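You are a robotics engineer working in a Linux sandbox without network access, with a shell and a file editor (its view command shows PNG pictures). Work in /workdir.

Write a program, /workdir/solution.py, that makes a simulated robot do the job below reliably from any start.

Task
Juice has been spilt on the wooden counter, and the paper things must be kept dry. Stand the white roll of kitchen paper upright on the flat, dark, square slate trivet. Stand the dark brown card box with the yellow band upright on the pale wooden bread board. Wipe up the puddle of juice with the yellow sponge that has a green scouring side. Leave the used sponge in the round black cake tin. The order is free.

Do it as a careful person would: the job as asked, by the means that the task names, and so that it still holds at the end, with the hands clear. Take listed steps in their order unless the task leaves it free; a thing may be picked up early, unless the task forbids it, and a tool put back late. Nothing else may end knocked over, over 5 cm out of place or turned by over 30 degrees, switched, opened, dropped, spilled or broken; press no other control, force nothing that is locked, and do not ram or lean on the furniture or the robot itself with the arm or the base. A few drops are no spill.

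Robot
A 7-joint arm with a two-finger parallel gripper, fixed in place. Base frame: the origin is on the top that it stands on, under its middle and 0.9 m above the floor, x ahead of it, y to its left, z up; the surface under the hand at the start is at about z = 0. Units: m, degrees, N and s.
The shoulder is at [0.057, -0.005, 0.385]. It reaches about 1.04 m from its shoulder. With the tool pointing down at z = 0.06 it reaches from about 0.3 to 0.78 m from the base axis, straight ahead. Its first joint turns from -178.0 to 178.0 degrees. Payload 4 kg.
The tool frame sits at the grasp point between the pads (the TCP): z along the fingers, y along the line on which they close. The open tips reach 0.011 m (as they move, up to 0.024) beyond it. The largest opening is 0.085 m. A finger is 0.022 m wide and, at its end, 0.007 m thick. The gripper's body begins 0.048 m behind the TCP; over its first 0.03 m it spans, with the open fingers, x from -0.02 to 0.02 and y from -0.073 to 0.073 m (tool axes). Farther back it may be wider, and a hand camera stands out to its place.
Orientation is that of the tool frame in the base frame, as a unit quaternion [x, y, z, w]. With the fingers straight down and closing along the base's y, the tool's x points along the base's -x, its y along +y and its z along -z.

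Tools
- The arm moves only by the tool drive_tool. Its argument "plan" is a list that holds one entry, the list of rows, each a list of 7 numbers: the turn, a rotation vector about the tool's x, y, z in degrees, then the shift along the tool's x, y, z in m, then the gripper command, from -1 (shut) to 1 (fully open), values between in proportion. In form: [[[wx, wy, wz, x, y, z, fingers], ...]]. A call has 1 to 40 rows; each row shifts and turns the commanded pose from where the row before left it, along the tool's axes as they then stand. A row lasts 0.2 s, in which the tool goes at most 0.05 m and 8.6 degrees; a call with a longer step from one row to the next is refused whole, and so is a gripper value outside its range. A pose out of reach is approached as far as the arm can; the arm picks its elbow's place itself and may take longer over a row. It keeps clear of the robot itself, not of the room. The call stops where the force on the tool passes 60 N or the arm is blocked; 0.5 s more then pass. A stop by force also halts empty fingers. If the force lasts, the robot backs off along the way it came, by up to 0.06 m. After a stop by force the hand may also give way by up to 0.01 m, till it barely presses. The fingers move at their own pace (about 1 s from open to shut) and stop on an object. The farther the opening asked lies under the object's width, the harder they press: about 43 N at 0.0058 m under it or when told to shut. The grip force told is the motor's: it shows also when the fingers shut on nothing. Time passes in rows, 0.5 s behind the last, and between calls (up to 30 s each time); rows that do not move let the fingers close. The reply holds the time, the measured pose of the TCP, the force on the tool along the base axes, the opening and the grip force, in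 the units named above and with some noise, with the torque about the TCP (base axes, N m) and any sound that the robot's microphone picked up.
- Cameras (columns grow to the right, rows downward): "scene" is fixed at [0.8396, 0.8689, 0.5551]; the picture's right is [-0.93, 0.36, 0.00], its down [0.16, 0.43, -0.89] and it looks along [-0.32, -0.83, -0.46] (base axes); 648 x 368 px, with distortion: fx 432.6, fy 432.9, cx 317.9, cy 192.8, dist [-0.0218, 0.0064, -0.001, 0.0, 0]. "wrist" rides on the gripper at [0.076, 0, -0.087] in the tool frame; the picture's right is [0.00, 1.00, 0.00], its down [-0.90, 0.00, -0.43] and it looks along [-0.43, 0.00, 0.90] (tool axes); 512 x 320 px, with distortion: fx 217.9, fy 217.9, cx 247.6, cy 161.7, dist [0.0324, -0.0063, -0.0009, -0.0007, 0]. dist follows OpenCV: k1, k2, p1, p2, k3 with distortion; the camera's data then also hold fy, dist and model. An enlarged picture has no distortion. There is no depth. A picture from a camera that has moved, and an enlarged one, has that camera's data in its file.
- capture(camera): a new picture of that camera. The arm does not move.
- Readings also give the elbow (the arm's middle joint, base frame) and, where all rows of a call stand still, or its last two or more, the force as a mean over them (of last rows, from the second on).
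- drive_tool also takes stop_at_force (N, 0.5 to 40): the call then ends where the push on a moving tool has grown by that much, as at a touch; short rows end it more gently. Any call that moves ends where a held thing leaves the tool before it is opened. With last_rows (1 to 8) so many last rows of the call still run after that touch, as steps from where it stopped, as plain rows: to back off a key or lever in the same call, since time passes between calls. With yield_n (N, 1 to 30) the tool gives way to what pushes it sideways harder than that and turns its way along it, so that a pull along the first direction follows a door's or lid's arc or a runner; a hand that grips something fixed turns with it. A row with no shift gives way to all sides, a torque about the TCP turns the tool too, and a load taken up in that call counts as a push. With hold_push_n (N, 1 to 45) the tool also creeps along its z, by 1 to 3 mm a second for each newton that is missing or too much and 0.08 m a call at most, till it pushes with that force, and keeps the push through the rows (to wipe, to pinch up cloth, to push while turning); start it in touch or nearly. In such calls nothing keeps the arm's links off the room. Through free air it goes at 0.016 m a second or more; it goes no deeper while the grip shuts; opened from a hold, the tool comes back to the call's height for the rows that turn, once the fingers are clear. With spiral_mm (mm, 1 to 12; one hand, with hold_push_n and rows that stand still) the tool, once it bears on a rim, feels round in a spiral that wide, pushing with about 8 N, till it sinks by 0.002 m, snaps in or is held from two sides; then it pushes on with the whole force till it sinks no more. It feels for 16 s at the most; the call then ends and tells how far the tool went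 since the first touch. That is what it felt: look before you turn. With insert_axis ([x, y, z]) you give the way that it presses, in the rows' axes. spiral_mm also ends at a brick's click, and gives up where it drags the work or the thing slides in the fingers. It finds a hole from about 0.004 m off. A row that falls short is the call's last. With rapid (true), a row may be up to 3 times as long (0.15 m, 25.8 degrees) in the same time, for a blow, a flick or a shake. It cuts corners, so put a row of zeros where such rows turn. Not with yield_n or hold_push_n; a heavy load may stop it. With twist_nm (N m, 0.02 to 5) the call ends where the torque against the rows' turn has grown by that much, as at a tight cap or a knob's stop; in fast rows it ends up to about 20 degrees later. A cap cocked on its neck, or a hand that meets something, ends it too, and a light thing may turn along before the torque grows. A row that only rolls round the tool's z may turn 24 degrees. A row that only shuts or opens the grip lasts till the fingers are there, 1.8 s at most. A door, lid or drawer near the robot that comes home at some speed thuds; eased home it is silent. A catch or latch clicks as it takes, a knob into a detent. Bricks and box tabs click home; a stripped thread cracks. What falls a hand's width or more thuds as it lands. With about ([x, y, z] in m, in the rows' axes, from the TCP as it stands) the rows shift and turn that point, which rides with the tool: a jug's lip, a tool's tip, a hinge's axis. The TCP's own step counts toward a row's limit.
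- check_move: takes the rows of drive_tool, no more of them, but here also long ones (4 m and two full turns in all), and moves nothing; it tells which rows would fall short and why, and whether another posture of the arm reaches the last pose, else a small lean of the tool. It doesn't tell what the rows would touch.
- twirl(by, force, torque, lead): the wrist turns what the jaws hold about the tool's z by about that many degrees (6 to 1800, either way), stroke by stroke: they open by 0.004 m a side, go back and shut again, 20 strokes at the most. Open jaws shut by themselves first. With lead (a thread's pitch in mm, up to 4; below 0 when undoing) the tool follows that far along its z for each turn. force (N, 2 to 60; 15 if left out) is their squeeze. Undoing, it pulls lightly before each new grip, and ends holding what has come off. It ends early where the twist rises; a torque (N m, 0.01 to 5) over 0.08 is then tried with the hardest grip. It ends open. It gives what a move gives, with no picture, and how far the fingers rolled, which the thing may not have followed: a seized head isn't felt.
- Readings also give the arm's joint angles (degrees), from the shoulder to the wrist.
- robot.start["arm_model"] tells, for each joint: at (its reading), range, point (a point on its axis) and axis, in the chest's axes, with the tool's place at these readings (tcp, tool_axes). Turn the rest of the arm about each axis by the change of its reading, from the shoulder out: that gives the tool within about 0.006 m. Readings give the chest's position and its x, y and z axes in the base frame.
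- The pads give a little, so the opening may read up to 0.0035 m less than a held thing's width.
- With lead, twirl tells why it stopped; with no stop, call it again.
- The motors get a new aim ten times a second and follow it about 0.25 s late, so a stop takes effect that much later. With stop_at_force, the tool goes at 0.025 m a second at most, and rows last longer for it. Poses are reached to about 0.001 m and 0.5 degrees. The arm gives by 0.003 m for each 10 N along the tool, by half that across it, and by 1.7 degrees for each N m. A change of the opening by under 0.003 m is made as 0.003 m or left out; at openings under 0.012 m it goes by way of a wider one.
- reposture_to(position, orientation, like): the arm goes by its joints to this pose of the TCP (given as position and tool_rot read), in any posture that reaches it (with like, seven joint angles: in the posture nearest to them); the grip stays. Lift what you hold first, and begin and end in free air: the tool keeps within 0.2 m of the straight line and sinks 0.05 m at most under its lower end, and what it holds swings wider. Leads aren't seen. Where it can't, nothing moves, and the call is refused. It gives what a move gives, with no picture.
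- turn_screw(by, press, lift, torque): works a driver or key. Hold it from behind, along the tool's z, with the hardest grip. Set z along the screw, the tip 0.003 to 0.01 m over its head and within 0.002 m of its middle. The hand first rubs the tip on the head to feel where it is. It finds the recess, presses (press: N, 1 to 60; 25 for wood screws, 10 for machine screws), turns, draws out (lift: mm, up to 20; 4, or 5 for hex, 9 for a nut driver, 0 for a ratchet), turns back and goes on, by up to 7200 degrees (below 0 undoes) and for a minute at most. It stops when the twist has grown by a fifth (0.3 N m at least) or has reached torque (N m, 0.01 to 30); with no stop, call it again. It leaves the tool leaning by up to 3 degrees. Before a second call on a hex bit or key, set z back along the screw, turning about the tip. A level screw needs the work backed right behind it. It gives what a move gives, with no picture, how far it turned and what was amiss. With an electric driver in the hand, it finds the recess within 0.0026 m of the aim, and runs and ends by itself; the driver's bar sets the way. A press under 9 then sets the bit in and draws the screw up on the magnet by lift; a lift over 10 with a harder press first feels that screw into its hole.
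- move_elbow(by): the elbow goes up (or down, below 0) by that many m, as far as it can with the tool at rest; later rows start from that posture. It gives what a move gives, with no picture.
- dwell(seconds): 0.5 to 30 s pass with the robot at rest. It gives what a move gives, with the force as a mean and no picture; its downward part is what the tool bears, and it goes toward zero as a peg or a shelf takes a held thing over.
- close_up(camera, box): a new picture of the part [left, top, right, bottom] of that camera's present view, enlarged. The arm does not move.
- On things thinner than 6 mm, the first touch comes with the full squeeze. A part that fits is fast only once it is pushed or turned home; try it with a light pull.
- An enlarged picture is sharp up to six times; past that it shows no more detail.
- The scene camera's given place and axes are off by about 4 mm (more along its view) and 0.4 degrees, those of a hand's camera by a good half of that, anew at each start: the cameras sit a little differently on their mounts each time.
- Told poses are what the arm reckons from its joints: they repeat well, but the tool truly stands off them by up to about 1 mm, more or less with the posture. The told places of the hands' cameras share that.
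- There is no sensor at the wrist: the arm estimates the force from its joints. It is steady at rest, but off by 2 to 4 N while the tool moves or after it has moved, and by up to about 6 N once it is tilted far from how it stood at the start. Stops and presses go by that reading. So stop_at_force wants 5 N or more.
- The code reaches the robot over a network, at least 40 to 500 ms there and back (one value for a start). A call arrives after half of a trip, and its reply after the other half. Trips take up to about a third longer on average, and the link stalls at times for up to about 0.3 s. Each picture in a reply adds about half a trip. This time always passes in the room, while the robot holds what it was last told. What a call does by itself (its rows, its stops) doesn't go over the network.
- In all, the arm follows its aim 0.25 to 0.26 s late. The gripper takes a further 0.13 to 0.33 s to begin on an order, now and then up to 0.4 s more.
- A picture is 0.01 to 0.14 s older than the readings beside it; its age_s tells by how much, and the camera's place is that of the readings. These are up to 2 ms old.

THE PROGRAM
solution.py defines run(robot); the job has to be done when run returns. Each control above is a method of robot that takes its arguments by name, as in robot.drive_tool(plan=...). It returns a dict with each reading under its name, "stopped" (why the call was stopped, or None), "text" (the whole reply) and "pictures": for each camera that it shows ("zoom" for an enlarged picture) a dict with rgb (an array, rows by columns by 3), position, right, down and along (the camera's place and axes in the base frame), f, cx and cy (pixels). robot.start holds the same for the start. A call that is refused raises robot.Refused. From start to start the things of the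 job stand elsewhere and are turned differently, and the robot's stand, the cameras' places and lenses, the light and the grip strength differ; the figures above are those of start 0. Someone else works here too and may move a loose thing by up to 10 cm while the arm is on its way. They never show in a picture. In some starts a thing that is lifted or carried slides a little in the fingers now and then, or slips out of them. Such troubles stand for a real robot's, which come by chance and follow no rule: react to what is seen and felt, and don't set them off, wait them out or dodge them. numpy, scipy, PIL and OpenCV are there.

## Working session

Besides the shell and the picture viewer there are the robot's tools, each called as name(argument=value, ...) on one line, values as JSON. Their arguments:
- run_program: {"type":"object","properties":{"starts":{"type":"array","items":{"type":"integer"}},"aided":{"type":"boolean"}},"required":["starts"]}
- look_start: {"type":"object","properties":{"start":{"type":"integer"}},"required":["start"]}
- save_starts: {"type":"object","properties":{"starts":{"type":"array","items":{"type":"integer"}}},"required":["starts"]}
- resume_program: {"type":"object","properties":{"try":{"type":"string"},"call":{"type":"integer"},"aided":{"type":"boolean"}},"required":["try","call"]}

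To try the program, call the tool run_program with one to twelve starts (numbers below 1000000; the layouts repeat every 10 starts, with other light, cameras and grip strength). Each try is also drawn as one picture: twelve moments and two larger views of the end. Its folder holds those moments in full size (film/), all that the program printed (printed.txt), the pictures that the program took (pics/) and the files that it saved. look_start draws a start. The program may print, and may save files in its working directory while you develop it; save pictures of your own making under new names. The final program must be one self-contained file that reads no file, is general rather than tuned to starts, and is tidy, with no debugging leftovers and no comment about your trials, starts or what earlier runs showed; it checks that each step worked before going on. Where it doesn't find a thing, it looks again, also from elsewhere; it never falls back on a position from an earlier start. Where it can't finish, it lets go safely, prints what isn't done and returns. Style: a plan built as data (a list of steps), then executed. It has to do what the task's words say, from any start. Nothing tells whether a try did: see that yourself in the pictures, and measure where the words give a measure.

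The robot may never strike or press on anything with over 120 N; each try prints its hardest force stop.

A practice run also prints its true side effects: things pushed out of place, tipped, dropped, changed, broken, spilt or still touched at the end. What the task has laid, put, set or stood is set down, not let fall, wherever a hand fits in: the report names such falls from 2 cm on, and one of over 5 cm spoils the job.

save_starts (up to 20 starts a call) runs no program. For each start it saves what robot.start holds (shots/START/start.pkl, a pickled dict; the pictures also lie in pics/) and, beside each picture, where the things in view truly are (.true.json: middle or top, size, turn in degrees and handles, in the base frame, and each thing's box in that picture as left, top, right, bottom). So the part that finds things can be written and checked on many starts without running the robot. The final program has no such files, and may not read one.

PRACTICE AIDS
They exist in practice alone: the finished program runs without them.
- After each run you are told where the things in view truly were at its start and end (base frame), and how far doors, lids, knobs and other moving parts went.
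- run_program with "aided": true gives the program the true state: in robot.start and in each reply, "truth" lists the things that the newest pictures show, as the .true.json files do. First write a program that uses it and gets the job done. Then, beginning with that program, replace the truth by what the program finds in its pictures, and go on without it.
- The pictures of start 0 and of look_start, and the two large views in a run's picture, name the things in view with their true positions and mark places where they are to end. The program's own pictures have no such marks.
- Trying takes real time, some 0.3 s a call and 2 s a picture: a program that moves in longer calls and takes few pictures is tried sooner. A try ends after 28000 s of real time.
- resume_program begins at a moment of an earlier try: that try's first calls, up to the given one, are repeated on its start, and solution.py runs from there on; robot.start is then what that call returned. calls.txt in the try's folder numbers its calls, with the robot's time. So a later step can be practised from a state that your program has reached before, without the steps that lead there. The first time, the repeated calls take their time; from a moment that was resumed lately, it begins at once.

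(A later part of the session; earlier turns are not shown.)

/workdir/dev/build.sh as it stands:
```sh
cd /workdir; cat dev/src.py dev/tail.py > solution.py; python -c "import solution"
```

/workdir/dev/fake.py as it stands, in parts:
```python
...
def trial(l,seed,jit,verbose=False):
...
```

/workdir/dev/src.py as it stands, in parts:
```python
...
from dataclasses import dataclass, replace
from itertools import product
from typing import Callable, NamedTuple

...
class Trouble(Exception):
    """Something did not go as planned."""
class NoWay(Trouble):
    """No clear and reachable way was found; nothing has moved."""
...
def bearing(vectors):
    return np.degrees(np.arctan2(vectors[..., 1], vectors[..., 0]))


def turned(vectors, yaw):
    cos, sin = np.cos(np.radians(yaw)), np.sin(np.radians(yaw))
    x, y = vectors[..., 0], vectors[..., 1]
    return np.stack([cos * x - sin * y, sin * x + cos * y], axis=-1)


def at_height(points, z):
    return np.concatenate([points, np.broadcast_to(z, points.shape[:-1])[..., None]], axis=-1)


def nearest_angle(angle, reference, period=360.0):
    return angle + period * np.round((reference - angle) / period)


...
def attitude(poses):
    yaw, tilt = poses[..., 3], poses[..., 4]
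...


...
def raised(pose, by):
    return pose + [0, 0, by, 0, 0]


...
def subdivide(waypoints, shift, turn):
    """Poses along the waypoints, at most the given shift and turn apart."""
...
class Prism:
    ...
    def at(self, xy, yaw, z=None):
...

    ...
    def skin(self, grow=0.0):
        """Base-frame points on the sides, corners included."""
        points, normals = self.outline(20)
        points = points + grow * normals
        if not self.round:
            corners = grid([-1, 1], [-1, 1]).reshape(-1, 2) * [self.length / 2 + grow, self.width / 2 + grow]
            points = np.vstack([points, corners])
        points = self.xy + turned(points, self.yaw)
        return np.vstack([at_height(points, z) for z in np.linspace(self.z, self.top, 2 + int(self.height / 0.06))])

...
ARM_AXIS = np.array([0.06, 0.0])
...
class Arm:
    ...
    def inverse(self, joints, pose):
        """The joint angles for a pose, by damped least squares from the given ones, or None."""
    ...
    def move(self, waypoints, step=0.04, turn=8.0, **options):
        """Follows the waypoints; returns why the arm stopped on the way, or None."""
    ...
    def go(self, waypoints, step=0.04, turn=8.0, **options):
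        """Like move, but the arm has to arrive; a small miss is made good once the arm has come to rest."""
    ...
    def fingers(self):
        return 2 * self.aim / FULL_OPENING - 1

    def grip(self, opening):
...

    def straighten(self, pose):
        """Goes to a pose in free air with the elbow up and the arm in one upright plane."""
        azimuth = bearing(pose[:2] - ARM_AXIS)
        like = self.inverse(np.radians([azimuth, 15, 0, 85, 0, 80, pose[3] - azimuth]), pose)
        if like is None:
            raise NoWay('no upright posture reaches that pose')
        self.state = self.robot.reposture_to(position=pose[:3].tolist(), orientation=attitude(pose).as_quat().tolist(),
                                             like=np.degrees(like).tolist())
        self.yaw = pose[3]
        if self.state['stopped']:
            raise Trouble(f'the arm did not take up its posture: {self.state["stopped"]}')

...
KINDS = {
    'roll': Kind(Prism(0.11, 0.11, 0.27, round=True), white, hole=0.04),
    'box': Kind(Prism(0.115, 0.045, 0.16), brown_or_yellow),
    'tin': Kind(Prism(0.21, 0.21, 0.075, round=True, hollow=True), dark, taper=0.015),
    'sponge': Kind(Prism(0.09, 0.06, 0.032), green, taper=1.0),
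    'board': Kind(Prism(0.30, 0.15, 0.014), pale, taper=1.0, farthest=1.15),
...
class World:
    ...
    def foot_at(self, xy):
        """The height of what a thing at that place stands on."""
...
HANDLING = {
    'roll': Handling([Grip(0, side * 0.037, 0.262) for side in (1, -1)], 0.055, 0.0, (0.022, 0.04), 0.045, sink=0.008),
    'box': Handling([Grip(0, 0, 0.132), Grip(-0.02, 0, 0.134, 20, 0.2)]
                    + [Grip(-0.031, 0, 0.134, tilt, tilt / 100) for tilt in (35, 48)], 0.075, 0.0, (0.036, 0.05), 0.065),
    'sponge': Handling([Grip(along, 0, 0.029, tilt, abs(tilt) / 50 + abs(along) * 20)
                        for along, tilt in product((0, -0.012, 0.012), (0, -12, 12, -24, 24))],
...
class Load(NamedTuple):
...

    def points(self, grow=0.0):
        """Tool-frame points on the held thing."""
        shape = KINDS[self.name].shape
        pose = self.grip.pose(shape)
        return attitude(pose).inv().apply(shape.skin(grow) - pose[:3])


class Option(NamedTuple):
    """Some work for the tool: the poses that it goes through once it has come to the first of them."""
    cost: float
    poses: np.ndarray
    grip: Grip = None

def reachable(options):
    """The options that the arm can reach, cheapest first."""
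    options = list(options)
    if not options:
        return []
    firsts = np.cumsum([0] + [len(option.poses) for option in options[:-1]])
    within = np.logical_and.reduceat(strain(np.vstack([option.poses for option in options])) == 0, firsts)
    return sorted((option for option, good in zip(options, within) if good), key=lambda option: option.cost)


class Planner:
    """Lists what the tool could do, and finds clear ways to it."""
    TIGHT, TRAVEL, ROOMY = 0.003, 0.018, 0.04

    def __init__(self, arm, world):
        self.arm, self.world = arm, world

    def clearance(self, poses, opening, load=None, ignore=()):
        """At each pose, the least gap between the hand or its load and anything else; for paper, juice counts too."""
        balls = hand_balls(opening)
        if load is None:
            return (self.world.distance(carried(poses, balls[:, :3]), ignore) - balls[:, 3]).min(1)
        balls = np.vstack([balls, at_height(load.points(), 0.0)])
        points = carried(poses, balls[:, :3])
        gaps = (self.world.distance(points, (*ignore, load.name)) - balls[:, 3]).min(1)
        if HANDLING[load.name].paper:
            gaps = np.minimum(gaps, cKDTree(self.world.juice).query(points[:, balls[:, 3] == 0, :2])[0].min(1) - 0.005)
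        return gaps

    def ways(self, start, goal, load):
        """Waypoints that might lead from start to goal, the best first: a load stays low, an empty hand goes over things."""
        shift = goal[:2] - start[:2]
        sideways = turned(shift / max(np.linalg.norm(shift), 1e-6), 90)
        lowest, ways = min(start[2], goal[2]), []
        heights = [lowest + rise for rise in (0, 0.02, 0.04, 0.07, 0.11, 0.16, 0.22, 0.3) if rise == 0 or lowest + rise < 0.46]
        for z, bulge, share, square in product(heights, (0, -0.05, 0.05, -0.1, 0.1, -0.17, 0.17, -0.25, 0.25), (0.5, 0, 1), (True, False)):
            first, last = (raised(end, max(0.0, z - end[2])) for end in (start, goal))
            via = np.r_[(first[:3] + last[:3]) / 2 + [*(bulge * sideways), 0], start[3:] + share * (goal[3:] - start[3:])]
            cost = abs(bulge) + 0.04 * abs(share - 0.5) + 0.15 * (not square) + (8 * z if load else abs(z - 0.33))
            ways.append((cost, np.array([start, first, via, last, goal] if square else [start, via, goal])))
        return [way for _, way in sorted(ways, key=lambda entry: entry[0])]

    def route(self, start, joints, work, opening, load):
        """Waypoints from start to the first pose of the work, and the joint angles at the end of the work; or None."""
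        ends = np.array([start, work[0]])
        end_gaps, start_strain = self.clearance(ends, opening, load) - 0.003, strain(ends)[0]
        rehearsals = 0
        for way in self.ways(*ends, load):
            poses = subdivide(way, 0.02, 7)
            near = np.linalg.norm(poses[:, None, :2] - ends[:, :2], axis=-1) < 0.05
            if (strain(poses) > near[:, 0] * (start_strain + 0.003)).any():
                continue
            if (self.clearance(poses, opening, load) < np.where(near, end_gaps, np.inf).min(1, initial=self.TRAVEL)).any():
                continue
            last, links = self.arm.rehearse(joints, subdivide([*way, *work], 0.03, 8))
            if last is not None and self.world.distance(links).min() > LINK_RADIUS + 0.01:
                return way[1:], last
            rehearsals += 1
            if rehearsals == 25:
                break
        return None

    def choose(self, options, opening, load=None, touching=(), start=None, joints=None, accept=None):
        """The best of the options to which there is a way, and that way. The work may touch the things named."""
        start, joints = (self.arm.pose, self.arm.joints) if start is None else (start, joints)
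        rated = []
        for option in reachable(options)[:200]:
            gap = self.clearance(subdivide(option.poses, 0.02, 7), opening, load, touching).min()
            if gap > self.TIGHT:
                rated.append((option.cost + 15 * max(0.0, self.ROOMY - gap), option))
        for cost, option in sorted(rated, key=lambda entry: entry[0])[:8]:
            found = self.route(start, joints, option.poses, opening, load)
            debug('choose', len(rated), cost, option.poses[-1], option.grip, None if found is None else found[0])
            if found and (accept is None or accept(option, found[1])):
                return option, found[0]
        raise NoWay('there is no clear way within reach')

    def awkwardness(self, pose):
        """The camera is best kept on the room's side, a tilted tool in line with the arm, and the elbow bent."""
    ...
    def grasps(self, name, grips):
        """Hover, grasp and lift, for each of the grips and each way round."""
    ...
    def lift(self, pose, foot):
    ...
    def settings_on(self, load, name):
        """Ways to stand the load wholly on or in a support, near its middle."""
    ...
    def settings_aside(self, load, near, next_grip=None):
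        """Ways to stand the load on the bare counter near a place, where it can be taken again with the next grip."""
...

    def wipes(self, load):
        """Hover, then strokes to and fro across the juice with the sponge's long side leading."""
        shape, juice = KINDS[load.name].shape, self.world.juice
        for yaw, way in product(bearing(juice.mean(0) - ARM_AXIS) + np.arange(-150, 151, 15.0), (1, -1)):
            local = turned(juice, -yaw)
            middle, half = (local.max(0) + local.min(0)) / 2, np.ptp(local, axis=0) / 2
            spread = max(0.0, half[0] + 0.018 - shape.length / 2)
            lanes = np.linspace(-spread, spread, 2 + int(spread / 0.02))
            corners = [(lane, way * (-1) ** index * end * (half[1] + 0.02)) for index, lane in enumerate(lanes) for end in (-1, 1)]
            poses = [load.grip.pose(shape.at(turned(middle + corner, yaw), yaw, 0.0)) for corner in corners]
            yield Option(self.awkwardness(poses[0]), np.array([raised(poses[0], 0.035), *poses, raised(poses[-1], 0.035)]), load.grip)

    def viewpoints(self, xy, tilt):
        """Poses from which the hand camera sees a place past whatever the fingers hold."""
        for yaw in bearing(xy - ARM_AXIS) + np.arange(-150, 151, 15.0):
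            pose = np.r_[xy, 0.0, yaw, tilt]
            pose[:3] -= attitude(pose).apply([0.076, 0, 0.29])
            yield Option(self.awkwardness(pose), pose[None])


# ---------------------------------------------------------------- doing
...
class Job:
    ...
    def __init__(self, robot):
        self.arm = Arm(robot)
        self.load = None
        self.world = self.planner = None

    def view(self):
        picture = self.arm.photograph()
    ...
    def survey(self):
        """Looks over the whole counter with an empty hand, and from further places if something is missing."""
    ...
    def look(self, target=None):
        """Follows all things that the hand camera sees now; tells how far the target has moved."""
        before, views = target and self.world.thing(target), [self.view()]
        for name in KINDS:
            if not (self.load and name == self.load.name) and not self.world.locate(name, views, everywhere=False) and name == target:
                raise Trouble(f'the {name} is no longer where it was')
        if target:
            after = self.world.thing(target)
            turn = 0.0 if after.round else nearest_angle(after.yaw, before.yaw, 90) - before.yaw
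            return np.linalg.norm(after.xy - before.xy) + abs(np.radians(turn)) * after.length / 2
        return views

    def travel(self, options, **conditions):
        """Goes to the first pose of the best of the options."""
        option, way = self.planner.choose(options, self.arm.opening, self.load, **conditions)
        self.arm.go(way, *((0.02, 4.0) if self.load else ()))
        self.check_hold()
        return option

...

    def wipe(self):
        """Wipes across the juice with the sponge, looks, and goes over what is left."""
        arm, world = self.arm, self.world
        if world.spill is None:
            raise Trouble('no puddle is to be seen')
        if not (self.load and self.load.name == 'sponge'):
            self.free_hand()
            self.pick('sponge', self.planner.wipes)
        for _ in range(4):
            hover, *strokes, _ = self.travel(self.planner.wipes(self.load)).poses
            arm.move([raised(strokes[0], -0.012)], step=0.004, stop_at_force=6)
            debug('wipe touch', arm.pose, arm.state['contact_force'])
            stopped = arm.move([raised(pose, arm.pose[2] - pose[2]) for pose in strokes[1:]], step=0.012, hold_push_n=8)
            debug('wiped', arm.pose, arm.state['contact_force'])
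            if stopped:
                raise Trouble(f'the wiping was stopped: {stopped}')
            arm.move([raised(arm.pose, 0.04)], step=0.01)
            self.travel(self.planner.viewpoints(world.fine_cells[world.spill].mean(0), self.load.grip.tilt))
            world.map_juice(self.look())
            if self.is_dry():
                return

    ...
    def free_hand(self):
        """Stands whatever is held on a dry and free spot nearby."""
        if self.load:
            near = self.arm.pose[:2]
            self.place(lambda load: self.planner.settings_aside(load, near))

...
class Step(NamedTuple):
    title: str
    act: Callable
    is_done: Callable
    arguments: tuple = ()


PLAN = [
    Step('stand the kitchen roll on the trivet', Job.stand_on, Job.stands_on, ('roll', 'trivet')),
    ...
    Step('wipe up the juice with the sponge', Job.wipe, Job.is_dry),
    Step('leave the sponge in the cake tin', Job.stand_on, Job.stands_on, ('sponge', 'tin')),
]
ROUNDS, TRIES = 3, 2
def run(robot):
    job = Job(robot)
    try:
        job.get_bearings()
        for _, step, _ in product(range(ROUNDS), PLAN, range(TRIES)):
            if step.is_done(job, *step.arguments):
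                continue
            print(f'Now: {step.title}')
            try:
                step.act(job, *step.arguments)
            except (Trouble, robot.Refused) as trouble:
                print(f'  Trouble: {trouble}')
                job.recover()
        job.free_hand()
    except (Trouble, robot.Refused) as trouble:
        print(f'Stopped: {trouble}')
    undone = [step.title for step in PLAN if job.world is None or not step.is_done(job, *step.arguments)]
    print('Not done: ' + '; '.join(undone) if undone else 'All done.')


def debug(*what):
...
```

```bash
cd /workdir && cp dev/src.py dev/src_v1.py && python - <<'E'
import re
s=open('dev/src.py').read()
def rep(a,b,cnt=1):
    global s
    assert s.count(a)>=1,a
    s=s.replace(a,b) if cnt==0 else s.replace(a,b,cnt)
rep('''    def choose(self, options, opening, load=None, touching=(), start=None, joints=None, accept=None):
        """The best of the options to which there is a way, and that way. The work may touch the things named."""
        start, joints = (self.arm.pose, self.arm.joints) if start is None else (start, joints)
        rated = []
        for option in reachable(options)[:200]:
            gap = self.clearance(subdivide(option.poses, 0.02, 7), opening, load, touching).min()
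            if gap > self.TIGHT:
                rated.append((option.cost + 15 * max(0.0, self.ROOMY - gap), option))
        for cost, option in sorted(rated, key=lambda entry: entry[0])[:8]:
            found = self.route(start, joints, option.poses, opening, load)
            debug('choose', len(rated), cost, option.poses[-1], option.grip, None if found is None else found[0])
            if found and (accept is None or accept(option, found[1])):
                return option, found[0]
        raise NoWay('there is no clear way within reach')
''','''    def choose(self, options, opening, load=None, touching=(), start=None, leads_on=None):
        """The best of the options to which there is a way, and that way; or None.

        The work may touch the things named. The start is a pose with its joint angles. Where leads_on
        is given, it has to accept the option and the state in which that leaves the arm.
        """
        rated = []
        for option in reachable(options)[:200]:
            gap = self.clearance(subdivide(option.poses, 0.02, 7), opening, load, touching).min()
            if gap > self.TIGHT:
                rated.append((option.cost + 15 * max(0.0, self.ROOMY - gap), option))
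        for cost, option in sorted(rated, key=lambda entry: entry[0])[:4 if start else 8]:
            found = self.route(*(start or (self.arm.pose, self.arm.joints)), option.poses, opening, load)
            debug('choose', len(rated), cost, option.poses[-1], option.grip, None if found is None else found[0])
            if found and (leads_on is None or leads_on(option, (option.poses[-1], found[1]))):
                return option, found[0]
        return None

    def choose_grasp(self, name, task, start=None):
        """The best grasp of a thing after which the task can be done with it, and the way there; or None."""
        handling = HANDLING[name]
        later = {grip[:4]: reachable(task.options(Load(name, grip))) for grip in handling.grips}
        grips = [grip._replace(cost=grip.cost + later[grip[:4]][0].cost) for grip in handling.grips if later[grip[:4]]]

        def leads_on(option, state):
            load = Load(name, option.grip)
            return self.choose(later[option.grip[:4]], handling.widths[1], load, task.touching, state, task.leads_on)

        return self.choose(self.grasps(name, grips), handling.opening, None, (name,), start, leads_on)

    def staging(self, name, task):
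        """The task of standing a thing where it can be taken anew, with the grip that suits the given task best."""
        suited = [(grip.cost + option.cost, grip) for grip in HANDLING[name].grips
                  for option in reachable(task.options(Load(name, grip)))[:1]]
        if not suited:
            raise NoWay(f'the place for the {name} is out of reach')
        things = self.world.things
        thing = things[name]

        def leads_on(option, state):
            before = dict(things)
            things[name] = Load(name, option.grip).standing(option.poses[1], 0.0)
            found = self.choose_grasp(name, task, (state[0], self.arm.upright(state[0])))
            things.clear()
            things.update(before)
            return found

        return Task(lambda load: self.settings_aside(load, thing.xy, min(suited)[1]), leads_on=leads_on)
''')
rep('''def reachable(options):''','''class Task(NamedTuple):
    """What is to be done with a load: its options, what they may touch, and a test of what is to follow."""
    options: Callable
    touching: tuple = ()
    leads_on: Callable = None


def reachable(options):''')
rep('''        return attitude(pose).inv().apply(shape.skin(grow) - pose[:3])
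''','''        return attitude(pose).inv().apply(shape.skin(grow) - pose[:3])

    def standing(self, pose, foot):
        """The held thing as it stands once the tool has let go of it at a pose."""
        xy = pose[:2] - turned(np.array([self.grip.along, self.grip.across]), pose[3])
        return KINDS[self.name].shape.at(xy, pose[3], foot)
''')
rep('''    def straighten(self, pose):
        """Goes to a pose in free air with the elbow up and the arm in one upright plane."""
        azimuth = bearing(pose[:2] - ARM_AXIS)
        like = self.inverse(np.radians([azimuth, 15, 0, 85, 0, 80, pose[3] - azimuth]), pose)
''','''    def upright(self, pose):
        """The joint angles for a pose with the elbow up and the arm in one upright plane, or None."""
        azimuth = bearing(pose[:2] - ARM_AXIS)
        return self.inverse(np.radians([azimuth, 15, 0, 85, 0, 80, pose[3] - azimuth]), pose)

    def straighten(self, pose):
        """Goes to a pose in free air in the upright posture."""
        like = self.upright(pose)
''')
a=s.index('    def travel(self, options, **conditions):'); b=s.index('    def wipe(self):')
s=s[:a]+'''    def follow(self, choice):
        """Goes to the first pose of the option that the planner has chosen."""
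        if choice is None:
            raise NoWay('there is no clear way within reach')
        option, way = choice
        self.arm.go(way, *((0.02, 4.0) if self.load else ()))
        self.check_hold()
        return option

    def travel(self, options, touching=(), leads_on=None):
        return self.follow(self.planner.choose(options, self.arm.opening, self.load, touching, leads_on=leads_on))

    def check_hold(self):
        if self.load and not HANDLING[self.load.name].widths[0] < self.arm.opening < HANDLING[self.load.name].widths[1]:
            raise Trouble(f'the {self.load.name} is not properly in the fingers')

    def holds(self, name):
        return self.load is not None and self.load.name == name

    def pick(self, name, task):
        """Takes a thing with a grip that suits the task."""
        arm, handling = self.arm, HANDLING[name]
        self.free_hand()
        arm.grip(handling.opening)
        for _ in range(4):
            option = self.follow(self.planner.choose_grasp(name, task))
            if self.look(name) < 0.015:
                break
        else:
            raise Trouble(f'the {name} keeps moving')
        thing, yaw = self.world.thing(name), option.poses[0, 3]
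        grasp = option.grip.pose(thing.at(thing.xy, yaw if thing.round else nearest_angle(thing.yaw, yaw, 180)))
        arm.go([raised(grasp, handling.standoff)], step=0.02)
        arm.go([grasp], step=0.005, stop_at_force=8)
        arm.grip(handling.squeeze)
        self.load = Load(name, option.grip)
        self.check_hold()
        arm.go([self.planner.lift(grasp, thing.z)], step=0.008)
        self.check_hold()
        del self.world.things[name]

    def place(self, task, support=None):
        """Stands the load down in the best of the task's settings, after a last look at the support."""
        for _ in range(4):
            option = self.travel(task.options(self.load), task.touching, task.leads_on)
            if support is None or self.look(support) < 0.012:
                return self.set_down(option.poses[1])
        raise Trouble(f'the {support} keeps moving')

    def set_down(self, pose):
        """Lowers the load till it touches, lets go and frees the fingers."""
        arm, (name, grip) = self.arm, self.load
        handling = HANDLING[name]
        if arm.pose[2] > pose[2] + 0.03:
            arm.move([raised(pose, 0.025)], step=0.005, stop_at_force=8)
        arm.move([raised(pose, -0.008)], step=0.004, stop_at_force=6)
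        pose = arm.pose
        debug('touch', pose)
        foot = self.world.foot_at(self.load.standing(pose, 0.0).xy)
        if pose[2] - grip.up - foot > 0.028:
            raise Trouble(f'the {name} has met something on its way down')
        if handling.sink:
            arm.grip(arm.opening + 0.01)
            arm.aim = handling.opening
            arm.move([raised(pose, -handling.sink)], step=0.002)
        arm.grip(handling.opening)
        self.world.things[name], self.load = self.load.standing(pose, foot), None
        arm.move([raised(pose, handling.standoff)], step=0.01)

    def stand_on(self, name, support):
        """Puts a thing on or in a support; if no one grip suits both places, it is first stood where one does."""
        touching = () if self.world.thing(support).hollow else (support,)
        task = Task(lambda load: self.planner.settings_on(load, support), touching)
        if not self.holds(name):
            try:
                self.pick(name, task)
            except NoWay:
                staging = self.planner.staging(name, task)
                self.pick(name, staging)
                self.place(staging)
                self.survey()
                self.pick(name, task)
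        self.place(task, support)
        self.survey()

'''+s[b:]
rep('''        if not (self.load and self.load.name == 'sponge'):
            self.free_hand()
            self.pick('sponge', self.planner.wipes)
''','''        if not self.holds('sponge'):
            self.pick('sponge', Task(self.planner.wipes))
''')
rep('''            debug('wiped', arm.pose, arm.state['contact_force'])
''','''            debug('wiped', arm.pose, arm.state['contact_force'])
            self.has_wiped = True
''')
rep('''        self.load = None
        self.world = self.planner = None
''','''        self.load = None
        self.has_wiped = False
        self.world = self.planner = None
''')
rep('''            if not (self.load and name == self.load.name) and not self.world.locate''','''            if not self.holds(name) and not self.world.locate''')
rep('''            self.place(lambda load: self.planner.settings_aside(load, near))''','''            self.place(Task(lambda load: self.planner.settings_aside(load, near)))''')
rep('''    arguments: tuple = ()

''','''    arguments: tuple = ()
    is_due: Callable = lambda job: True

''')
rep("""('sponge', 'tin')),
]""","""('sponge', 'tin'), lambda job: job.has_wiped),
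]""")
rep('''            if step.is_done(job, *step.arguments):
                continue''','''            if step.is_done(job, *step.arguments) or not step.is_due(job):
                continue''')
open('dev/src.py','w').write(s)
f=open('dev/fake.py').read()
open('dev/fake.py','w').write(f)
E
timeout 500 python dev/fake.py one 5 0 2>&1 | cut -c1-200 | grep -v 'choose 1 0.0' | tail -70
```

```text
    choose 2 0.5376720660756792 [ 0.476  0.235  0.168 29.426 35.   ] Grip(along=-0.031, across=0, up=0.134, tilt=35, cost=np.float64(0.43209776300021996)) [[ 0.545  0.561  0.4   55.    35.   ] [ 0.511
    choose 200 0.08209776300022001 [ 0.587  0.697  0.213 52.902 35.   ] Grip(along=-0.031, across=0, up=0.134, tilt=35, cost=0.35) None
    choose 200 0.182779498143194 [ 0.579  0.691  0.213 52.902 35.   ] Grip(along=-0.031, across=0, up=0.134, tilt=35, cost=0.35) None
    choose 200 0.215234485127825 [ 0.581  0.705  0.213 52.902 35.   ] Grip(along=-0.031, across=0, up=0.134, tilt=35, cost=0.35) [[ 0.476  0.235  0.168 29.426 35.   ] [ 0.285  0.524  0.17  41.164 35. 
    choose 200 0.08209776300022001 [ 0.587  0.697  0.213 52.902 35.   ] Grip(along=-0.031, across=0, up=0.134, tilt=35, cost=np.float64(0.43209776300021996)) None
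    choose 200 0.182779498143194 [ 0.579  0.691  0.213 52.902 35.   ] Grip(along=-0.031, across=0, up=0.134, tilt=35, cost=np.float64(0.43209776300021996)) None
    choose 200 0.215234485127825 [ 0.581  0.705  0.213 52.902 35.   ] Grip(along=-0.031, across=0, up=0.134, tilt=35, cost=np.float64(0.43209776300021996)) [[ 0.476  0.235  0.168 29.426 35.   ] [ 0.28
    touch [ 0.581  0.705  0.148 52.902 35.   ]
Now: wipe up the juice with the sponge
    choose 14 0.6780570792665541 [  0.181   0.233   0.063 165.192   0.   ] Grip(along=-0.012, across=0, up=0.029, tilt=0, cost=np.float64(0.3141347370056343)) [[  0.355   0.257   0.45  135.      6.   
    choose 14 0.7861106540361954 [  0.181   0.233   0.063 -14.808   0.   ] Grip(along=0.012, across=0, up=0.029, tilt=0, cost=np.float64(0.3264492322648279)) [[  0.355   0.257   0.45  135.      6.   ]
    choose 14 0.7942814843294942 [  0.169   0.236   0.063 165.192  12.   ] Grip(along=0, across=0, up=0.029, tilt=12, cost=np.float64(0.3263119661270192)) [[  0.355   0.257   0.45  135.      6.   ] [ 
    choose 14 0.9739417779330716 [  0.181   0.233   0.063 165.192  12.   ] Grip(along=-0.012, across=0, up=0.029, tilt=12, cost=np.float64(0.5666290072240205)) [[  0.355   0.257   0.45  135.      6.  
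    choose 14 1.082073958169608 [  0.169   0.236   0.063 -14.808 -12.   ] Grip(along=0, across=0, up=0.029, tilt=-12, cost=np.float64(0.5284270208601491)) [[  0.355   0.257   0.45  135.      6.   ] [ 
    choose 14 1.10023176539672 [  0.181   0.233   0.063 -14.808 -12.   ] Grip(along=0.012, across=0, up=0.029, tilt=-12, cost=np.float64(0.7249964005762852)) [[  0.355   0.257   0.45  135.      6.   ]
    choose 14 1.1895970920046985 [  0.169   0.236   0.063 165.192  24.   ] Grip(along=0, across=0, up=0.029, tilt=24, cost=np.float64(0.578582442629875)) [[  0.355   0.257   0.45  135.      6.   ] [  
    choose 14 1.2035361595398844 [  0.157   0.239   0.063 165.192  12.   ] Grip(along=0.012, across=0, up=0.029, tilt=12, cost=np.float64(0.5660059680602304)) [[  0.355   0.257   0.45  135.      6.   
  Trouble: there is no clear way within reach
Now: wipe up the juice with the sponge
    choose 14 0.6780570792665541 [  0.181   0.233   0.063 165.192   0.   ] Grip(along=-0.012, across=0, up=0.029, tilt=0, cost=np.float64(0.3141347370056343)) [[  0.545   0.561   0.4    55.     35.   
    choose 14 0.7861106540361954 [  0.181   0.233   0.063 -14.808   0.   ] Grip(along=0.012, across=0, up=0.029, tilt=0, cost=np.float64(0.3264492322648279)) [[  0.545   0.561   0.4    55.     35.   ]
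    choose 14 0.7942814843294942 [  0.169   0.236   0.063 165.192  12.   ] Grip(along=0, across=0, up=0.029, tilt=12, cost=np.float64(0.3263119661270192)) [[  0.545   0.561   0.4    55.     35.   ] [ 
    choose 14 0.9739417779330716 [  0.181   0.233   0.063 165.192  12.   ] Grip(along=-0.012, across=0, up=0.029, tilt=12, cost=np.float64(0.5666290072240205)) [[  0.545   0.561   0.4    55.     35.  
    choose 14 1.082073958169608 [  0.169   0.236   0.063 -14.808 -12.   ] Grip(along=0, across=0, up=0.029, tilt=-12, cost=np.float64(0.5284270208601491)) [[  0.545   0.561   0.4    55.     35.   ] [ 
    choose 14 1.10023176539672 [  0.181   0.233   0.063 -14.808 -12.   ] Grip(along=0.012, across=0, up=0.029, tilt=-12, cost=np.float64(0.7249964005762852)) [[  0.545   0.561   0.4    55.     35.   ]
    choose 14 1.1895970920046985 [  0.169   0.236   0.063 165.192  24.   ] Grip(along=0, across=0, up=0.029, tilt=24, cost=np.float64(0.578582442629875)) [[  0.545   0.561   0.4    55.     35.   ] [  
    choose 14 1.2035361595398844 [  0.157   0.239   0.063 165.192  12.   ] Grip(along=0.012, across=0, up=0.029, tilt=12, cost=np.float64(0.5660059680602304)) [[  0.545   0.561   0.4    55.     35.   
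  Trouble: there is no clear way within reach
Now: wipe up the juice with the sponge
    choose 14 0.6780570792665541 [  0.181   0.233   0.063 165.192   0.   ] Grip(along=-0.012, across=0, up=0.029, tilt=0, cost=np.float64(0.3141347370056343)) [[  0.355   0.257   0.45  135.      6.   
    choose 14 0.7861106540361954 [  0.181   0.233   0.063 -14.808   0.   ] Grip(along=0.012, across=0, up=0.029, tilt=0, cost=np.float64(0.3264492322648279)) [[  0.355   0.257   0.45  135.      6.   ]
    choose 14 0.7942814843294942 [  0.169   0.236   0.063 165.192  12.   ] Grip(along=0, across=0, up=0.029, tilt=12, cost=np.float64(0.3263119661270192)) [[  0.355   0.257   0.45  135.      6.   ] [ 
    choose 14 0.9739417779330716 [  0.181   0.233   0.063 165.192  12.   ] Grip(along=-0.012, across=0, up=0.029, tilt=12, cost=np.float64(0.5666290072240205)) [[  0.355   0.257   0.45  135.      6.  
    choose 14 1.082073958169608 [  0.169   0.236   0.063 -14.808 -12.   ] Grip(along=0, across=0, up=0.029, tilt=-12, cost=np.float64(0.5284270208601491)) [[  0.355   0.257   0.45  135.      6.   ] [ 
    choose 14 1.10023176539672 [  0.181   0.233   0.063 -14.808 -12.   ] Grip(along=0.012, across=0, up=0.029, tilt=-12, cost=np.float64(0.7249964005762852)) [[  0.355   0.257   0.45  135.      6.   ]
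    choose 14 1.1895970920046985 [  0.169   0.236   0.063 165.192  24.   ] Grip(along=0, across=0, up=0.029, tilt=24, cost=np.float64(0.578582442629875)) [[  0.355   0.257   0.45  135.      6.   ] [  
    choose 14 1.2035361595398844 [  0.157   0.239   0.063 165.192  12.   ] Grip(along=0.012, across=0, up=0.029, tilt=12, cost=np.float64(0.5660059680602304)) [[  0.355   0.257   0.45  135.      6.   
  Trouble: there is no clear way within reach
Now: wipe up the juice with the sponge
    choose 14 0.6780570792665541 [  0.181   0.233   0.063 165.192   0.   ] Grip(along=-0.012, across=0, up=0.029, tilt=0, cost=np.float64(0.3141347370056343)) [[  0.545   0.561   0.4    55.     35.   
    choose 14 0.7861106540361954 [  0.181   0.233   0.063 -14.808   0.   ] Grip(along=0.012, across=0, up=0.029, tilt=0, cost=np.float64(0.3264492322648279)) [[  0.545   0.561   0.4    55.     35.   ]
    choose 14 0.7942814843294942 [  0.169   0.236   0.063 165.192  12.   ] Grip(along=0, across=0, up=0.029, tilt=12, cost=np.float64(0.3263119661270192)) [[  0.545   0.561   0.4    55.     35.   ] [ 
    choose 14 0.9739417779330716 [  0.181   0.233   0.063 165.192  12.   ] Grip(along=-0.012, across=0, up=0.029, tilt=12, cost=np.float64(0.5666290072240205)) [[  0.545   0.561   0.4    55.     35.  
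    choose 14 1.082073958169608 [  0.169   0.236   0.063 -14.808 -12.   ] Grip(along=0, across=0, up=0.029, tilt=-12, cost=np.float64(0.5284270208601491)) [[  0.545   0.561   0.4    55.     35.   ] [ 
    choose 14 1.10023176539672 [  0.181   0.233   0.063 -14.808 -12.   ] Grip(along=0.012, across=0, up=0.029, tilt=-12, cost=np.float64(0.7249964005762852)) [[  0.545   0.561   0.4    55.     35.   ]
    choose 14 1.1895970920046985 [  0.169   0.236   0.063 165.192  24.   ] Grip(along=0, across=0, up=0.029, tilt=24, cost=np.float64(0.578582442629875)) [[  0.545   0.561   0.4    55.     35.   ] [  
    choose 14 1.2035361595398844 [  0.157   0.239   0.063 165.192  12.   ] Grip(along=0.012, across=0, up=0.029, tilt=12, cost=np.float64(0.5660059680602304)) [[  0.545   0.561   0.4    55.     35.   
  Trouble: there is no clear way within reach
Now: wipe up the juice with the sponge
    choose 14 0.6780570792665541 [  0.181   0.233   0.063 165.192   0.   ] Grip(along=-0.012, across=0, up=0.029, tilt=0, cost=np.float64(0.3141347370056343)) [[  0.355   0.257   0.45  135.      6.   
    choose 14 0.7861106540361954 [  0.181   0.233   0.063 -14.808   0.   ] Grip(along=0.012, across=0, up=0.029, tilt=0, cost=np.float64(0.3264492322648279)) [[  0.355   0.257   0.45  135.      6.   ]
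    choose 14 0.7942814843294942 [  0.169   0.236   0.063 165.192  12.   ] Grip(along=0, across=0, up=0.029, tilt=12, cost=np.float64(0.3263119661270192)) [[  0.355   0.257   0.45  135.      6.   ] [ 
    choose 14 0.9739417779330716 [  0.181   0.233   0.063 165.192  12.   ] Grip(along=-0.012, across=0, up=0.029, tilt=12, cost=np.float64(0.5666290072240205)) [[  0.355   0.257   0.45  135.      6.  
    choose 14 1.082073958169608 [  0.169   0.236   0.063 -14.808 -12.   ] Grip(along=0, across=0, up=0.029, tilt=-12, cost=np.float64(0.5284270208601491)) [[  0.355   0.257   0.45  135.      6.   ] [ 
    choose 14 1.10023176539672 [  0.181   0.233   0.063 -14.808 -12.   ] Grip(along=0.012, across=0, up=0.029, tilt=-12, cost=np.float64(0.7249964005762852)) [[  0.355   0.257   0.45  135.      6.   ]
    choose 14 1.1895970920046985 [  0.169   0.236   0.063 165.192  24.   ] Grip(along=0, across=0, up=0.029, tilt=24, cost=np.float64(0.578582442629875)) [[  0.355   0.257   0.45  135.      6.   ] [  
    choose 14 1.2035361595398844 [  0.157   0.239   0.063 165.192  12.   ] Grip(along=0.012, across=0, up=0.029, tilt=12, cost=np.float64(0.5660059680602304)) [[  0.355   0.257   0.45  135.      6.   
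  Trouble: there is no clear way within reach
Now: wipe up the juice with the sponge
    choose 14 0.6780570792665541 [  0.181   0.233   0.063 165.192   0.   ] Grip(along=-0.012, across=0, up=0.029, tilt=0, cost=np.float64(0.3141347370056343)) [[  0.545   0.561   0.4    55.     35.   
    choose 14 0.7861106540361954 [  0.181   0.233   0.063 -14.808   0.   ] Grip(along=0.012, across=0, up=0.029, tilt=0, cost=np.float64(0.3264492322648279)) [[  0.545   0.561   0.4    55.     35.   ]
    choose 14 0.7942814843294942 [  0.169   0.236   0.063 165.192  12.   ] Grip(along=0, across=0, up=0.029, tilt=12, cost=np.float64(0.3263119661270192)) [[  0.545   0.561   0.4    55.     35.   ] [ 
    choose 14 0.9739417779330716 [  0.181   0.233   0.063 165.192  12.   ] Grip(along=-0.012, across=0, up=0.029, tilt=12, cost=np.float64(0.5666290072240205)) [[  0.545   0.561   0.4    55.     35.  
    choose 14 1.082073958169608 [  0.169   0.236   0.063 -14.808 -12.   ] Grip(along=0, across=0, up=0.029, tilt=-12, cost=np.float64(0.5284270208601491)) [[  0.545   0.561   0.4    55.     35.   ] [ 
    choose 14 1.10023176539672 [  0.181   0.233   0.063 -14.808 -12.   ] Grip(along=0.012, across=0, up=0.029, tilt=-12, cost=np.float64(0.7249964005762852)) [[  0.545   0.561   0.4    55.     35.   ]
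    choose 14 1.1895970920046985 [  0.169   0.236   0.063 165.192  24.   ] Grip(along=0, across=0, up=0.029, tilt=24, cost=np.float64(0.578582442629875)) [[  0.545   0.561   0.4    55.     35.   ] [  
    choose 14 1.2035361595398844 [  0.157   0.239   0.063 165.192  12.   ] Grip(along=0.012, across=0, up=0.029, tilt=12, cost=np.float64(0.5660059680602304)) [[  0.545   0.561   0.4    55.     35.   
  Trouble: there is no clear way within reach
Not done: wipe up the juice with the sponge; leave the sponge in the cake tin
5 0 r0 b0 b35   Trouble: there is no clear way within reach   Trouble: there is no clear way within reach   Trouble: there is no clear way within reach   Trouble: there is no clear way within reach   
```

```bash
cd /workdir && python - <<'E'
s=open('dev/src.py').read()
def rep(a,b):
    global s
    assert s.count(a)==1,(s.count(a),a)
    s=s.replace(a,b)
rep('''        """At each pose, the least gap between the hand or its load and anything else; for paper, juice counts too."""''',
'''        """At each pose, the least gap between the hand or its load and anything else.

        A load also has to stay over the counter, and paper off the juice.
        """''')
rep('''        if HANDLING[load.name].paper:
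            gaps = np.minimum(gaps, cKDTree(self.world.juice).query(points[:, balls[:, 3] == 0, :2])[0].min(1) - 0.005)
        return gaps
''','''        shadow = points[:, balls[:, 3] == 0, :2]
        gaps = np.minimum(gaps, self.world.counter.edge - shadow.mean(1) @ self.world.counter.normal)
        if HANDLING[load.name].paper:
            gaps = np.minimum(gaps, cKDTree(self.world.juice).query(shadow)[0].min(1) - 0.005)
        return gaps
''')
a=s.index('    def wipes(self, load):'); b=s.index('    def viewpoints(')
s=s[:a]+'''    def wipes(self, load):
        """Hover, then strokes to and fro across the juice with the sponge's long side leading.

        The sponge overshoots the juice at the ends and at the sides, by less where room is short.
        """
        shape, juice = KINDS[load.name].shape, self.world.juice
        yaws = bearing(juice.mean(0) - ARM_AXIS) + np.arange(-150, 151, 15.0)
        overshoots = ((0.05, 0.018, 0.0), (0.025, 0.01, 0.7), (0.008, 0.004, 1.4), (-0.012, -0.008, 3.0))
        for (at_ends, at_sides, cost), yaw, way in product(overshoots, yaws, (1, -1)):
            local = turned(juice, -yaw)
            middle, half = (local.max(0) + local.min(0)) / 2, np.ptp(local, axis=0) / 2
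            spread = max(0.0, half[0] + at_sides - shape.length / 2)
            stroke = max(0.012, half[1] + at_ends - shape.width / 2)
            lanes = np.linspace(-spread, spread, 2 + int(spread / 0.02))
            corners = [(lane, way * (-1) ** index * end * stroke) for index, lane in enumerate(lanes) for end in (-1, 1)]
            poses = [load.grip.pose(shape.at(turned(middle + corner, yaw), yaw, 0.0)) for corner in corners]
            poses = np.array([raised(poses[0], 0.035), *poses, raised(poses[-1], 0.035)])
            yield Option(cost + self.awkwardness(poses[1]), poses, load.grip)

'''+s[b:]
open('dev/src.py','w').write(s)
E
timeout 500 python dev/fake.py base 2>&1 | cut -c1-250
```

```text
0 0 r0 b20 s0 All done. [0, 0, 0] q2min 6 q3 39 q5 48 q7 143 rows 509 4s
1 0 r0 b35 s-12 All done. [0, 0, 0] q2min 10 q3 45 q5 60 q7 125 rows 422 8s
2 0 r0 b35 s0 All done. [0, 14, 0] q2min 6 q3 44 q5 54 q7 145 rows 567 6s
3 0 r0 b0 b20 s-12 All done. [0, 40, 0] q2min 6 q3 23 q5 44 q7 125 rows 632 35s
4 0 r0 b0 b20 s0 All done. [0, 0, 0] q2min 7 q3 44 q5 39 q7 124 rows 597 25s
5 0 r0   Trouble: there is no clear way within reach   Trouble: there is no clear way within reach s0 b35 All done. [14, 0, 0] q2min 8 q3 45 q5 26 q7 119 rows 578 375s
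6 0 r0 b20 s0 All done. [0, 0, 0] q2min 9 q3 36 q5 25 q7 125 rows 479 4s
7 0 r0 b0 b48 s0 All done. [0, 20, 0] q2min 6 q3 34 q5 29 q7 131 rows 638 7s
8 0 r0 b0 b48 s0 All done. [0, 0, 0] q2min 6 q3 43 q5 39 q7 102 rows 589 9s
9 0 r0 b0 b35 s0 All done. [0, 10, 0] q2min 6 q3 28 q5 25 q7 137 rows 623 16s
```

```bash
cd /workdir && python - <<'E'
s=open('dev/src.py').read()
def rep(a,b):
    global s
    assert s.count(a)==1,(s.count(a),a)
    s=s.replace(a,b)
rep('''        """Base-frame points on the sides, corners included."""''','''        """Base-frame points round the foot and round the top, corners included."""''')
rep('''        return np.vstack([at_height(points, z) for z in np.linspace(self.z, self.top, 2 + int(self.height / 0.06))])''',
'''        return np.vstack([at_height(points, self.z), at_height(points, self.top)])''')
rep('''        balls = np.vstack([balls, at_height(load.points(), 0.0)])
''','''        foot, _ = np.split(load.points(), 2)
        balls = np.vstack([balls, at_height(foot, 0.0)])
''')
rep('''    TIGHT, TRAVEL, ROOMY = 0.003, 0.018, 0.04

    def __init__(self, arm, world):
        self.arm, self.world = arm, world
''','''    TIGHT, TRAVEL, ROOMY = 0.003, 0.018, 0.04
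    PATIENCE = 36

    def __init__(self, arm, world):
        self.arm, self.world = arm, world
        self.dead_ends = 0
''')
rep('''        rated = []
        for option in reachable(options)[:200]:''','''        if start is None:
            self.dead_ends = 0
        rated = []
        for option in reachable(options)[:200]:''')
rep('''                return option, found[0]
        return None
''','''                return option, found[0]
            self.dead_ends += found is None
            if self.dead_ends > self.PATIENCE:
                break
        return None
''')
rep('''        return [way for _, way in sorted(ways, key=lambda entry: entry[0])]''',
'''        distinct = {way[np.r_[True, np.diff(way, axis=0).any(1)]].tobytes(): (cost, way)
                    for cost, way in sorted(ways, key=lambda entry: -entry[0])}
        return [way for _, way in sorted(distinct.values(), key=lambda entry: entry[0])]''')
open('dev/src.py','w').write(s)
E
cat > /tmp/prof.py <<'E'
import sys; sys.path.insert(0,'dev')
import cProfile,pstats, fake
cProfile.run('fake.trial(5,0,[])','/tmp/p.out')
pstats.Stats('/tmp/p.out').sort_stats('cumtime').print_stats(22)
E
timeout 500 python /tmp/prof.py | cut -c1-170
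```

```text
5 0 r0   Trouble: there is no clear way within reach   Trouble: there is no clear way within reach s0 b35 All done. [14, 0, 0] q2min 8 q3 45 q5 26 q7 119 rows 578 84s
Sun Dec 27 07:10:48 2026    /tmp/p.out

         50477755 function calls (50477666 primitive calls) in 83.382 seconds

   Ordered by: cumulative time
   List reduced from 363 to 22 due to restriction <22>

   ncalls  tottime  percall  cumtime  percall filename:lineno(function)
        1    0.000    0.000   83.536   83.536 {built-in method builtins.exec}
        1    0.000    0.000   83.536   83.536 <string>:1(<module>)
        1    0.000    0.000   83.536   83.536 /workdir/dev/fake.py:33(trial)
        1    0.000    0.000   83.528   83.528 /workdir/dev/src.py:1145(run)
        5    0.000    0.000   81.849   16.370 /workdir/dev/src.py:1064(stand_on)
        7    0.000    0.000   80.589   11.513 /workdir/dev/fake.py:43(pick)
        7    0.002    0.000   80.589   11.513 /workdir/dev/src.py:1014(pick)
     17/7    0.009    0.001   80.465   11.495 /workdir/dev/src.py:796(choose_grasp)
    78/37    0.021    0.000   78.754    2.128 /workdir/dev/src.py:773(choose)
    31/11    0.001    0.000   75.902    6.900 /workdir/dev/src.py:802(leads_on)
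      166    0.590    0.004   67.760    0.408 /workdir/dev/src.py:753(route)
       10    0.003    0.000   62.595    6.259 /workdir/dev/src.py:817(leads_on)
    30098    9.818    0.000   61.685    0.002 /workdir/dev/src.py:720(clearance)
    30172    7.617    0.000   30.201    0.001 /workdir/dev/src.py:627(distance)
   298422    0.120    0.000   20.882    0.000 /workdir/dev/src.py:632(<genexpr>)
   268250    1.509    0.000   20.762    0.000 /workdir/dev/src.py:146(distance)
   269645    4.451    0.000   15.119    0.000 /workdir/dev/src.py:139(sideways)
    29809    0.685    0.000   12.595    0.000 /workdir/dev/src.py:675(points)
    31194    0.398    0.000   10.521    0.000 /workdir/dev/src.py:129(skin)
      163    0.033    0.000    9.070    0.056 /workdir/dev/src.py:701(reachable)
   557103    5.520    0.000    8.221    0.000 /workdir/dev/src.py:36(turned)
    31194    1.106    0.000    7.401    0.000 /workdir/dev/src.py:116(outline)
```

```bash
cd /workdir && python - <<'E'
s=open('dev/src.py').read()
def rep(a,b):
    global s
    assert s.count(a)==1,(s.count(a),a)
    s=s.replace(a,b)
rep('''from itertools import product
''','''from functools import lru_cache
from itertools import compress, product
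''')
rep('''    def points(self, grow=0.0):''','''    @lru_cache(maxsize=64)
    def points(self, grow=0.0):''')
rep('''        rehearsals = 0
        for way in self.ways(*ends, load):
''','''        ways, rehearsals = self.ways(*ends, load), 0
        middles = np.array([way[len(way) // 2] for way in ways])
        for way in compress(ways, self.clearance(middles, opening, load) >= min(self.TRAVEL, *end_gaps)):
''')
open('dev/src.py','w').write(s)
E
sh dev/build.sh; timeout 500 python dev/fake.py one 5 0 | tail -1
```

```text
5 0 r0   Trouble: there is no clear way within reach   Trouble: there is no clear way within reach s0 b35 All done. [14, 0, 0] q2min 8 q3 45 q5 26 q7 119 rows 578 26s
```

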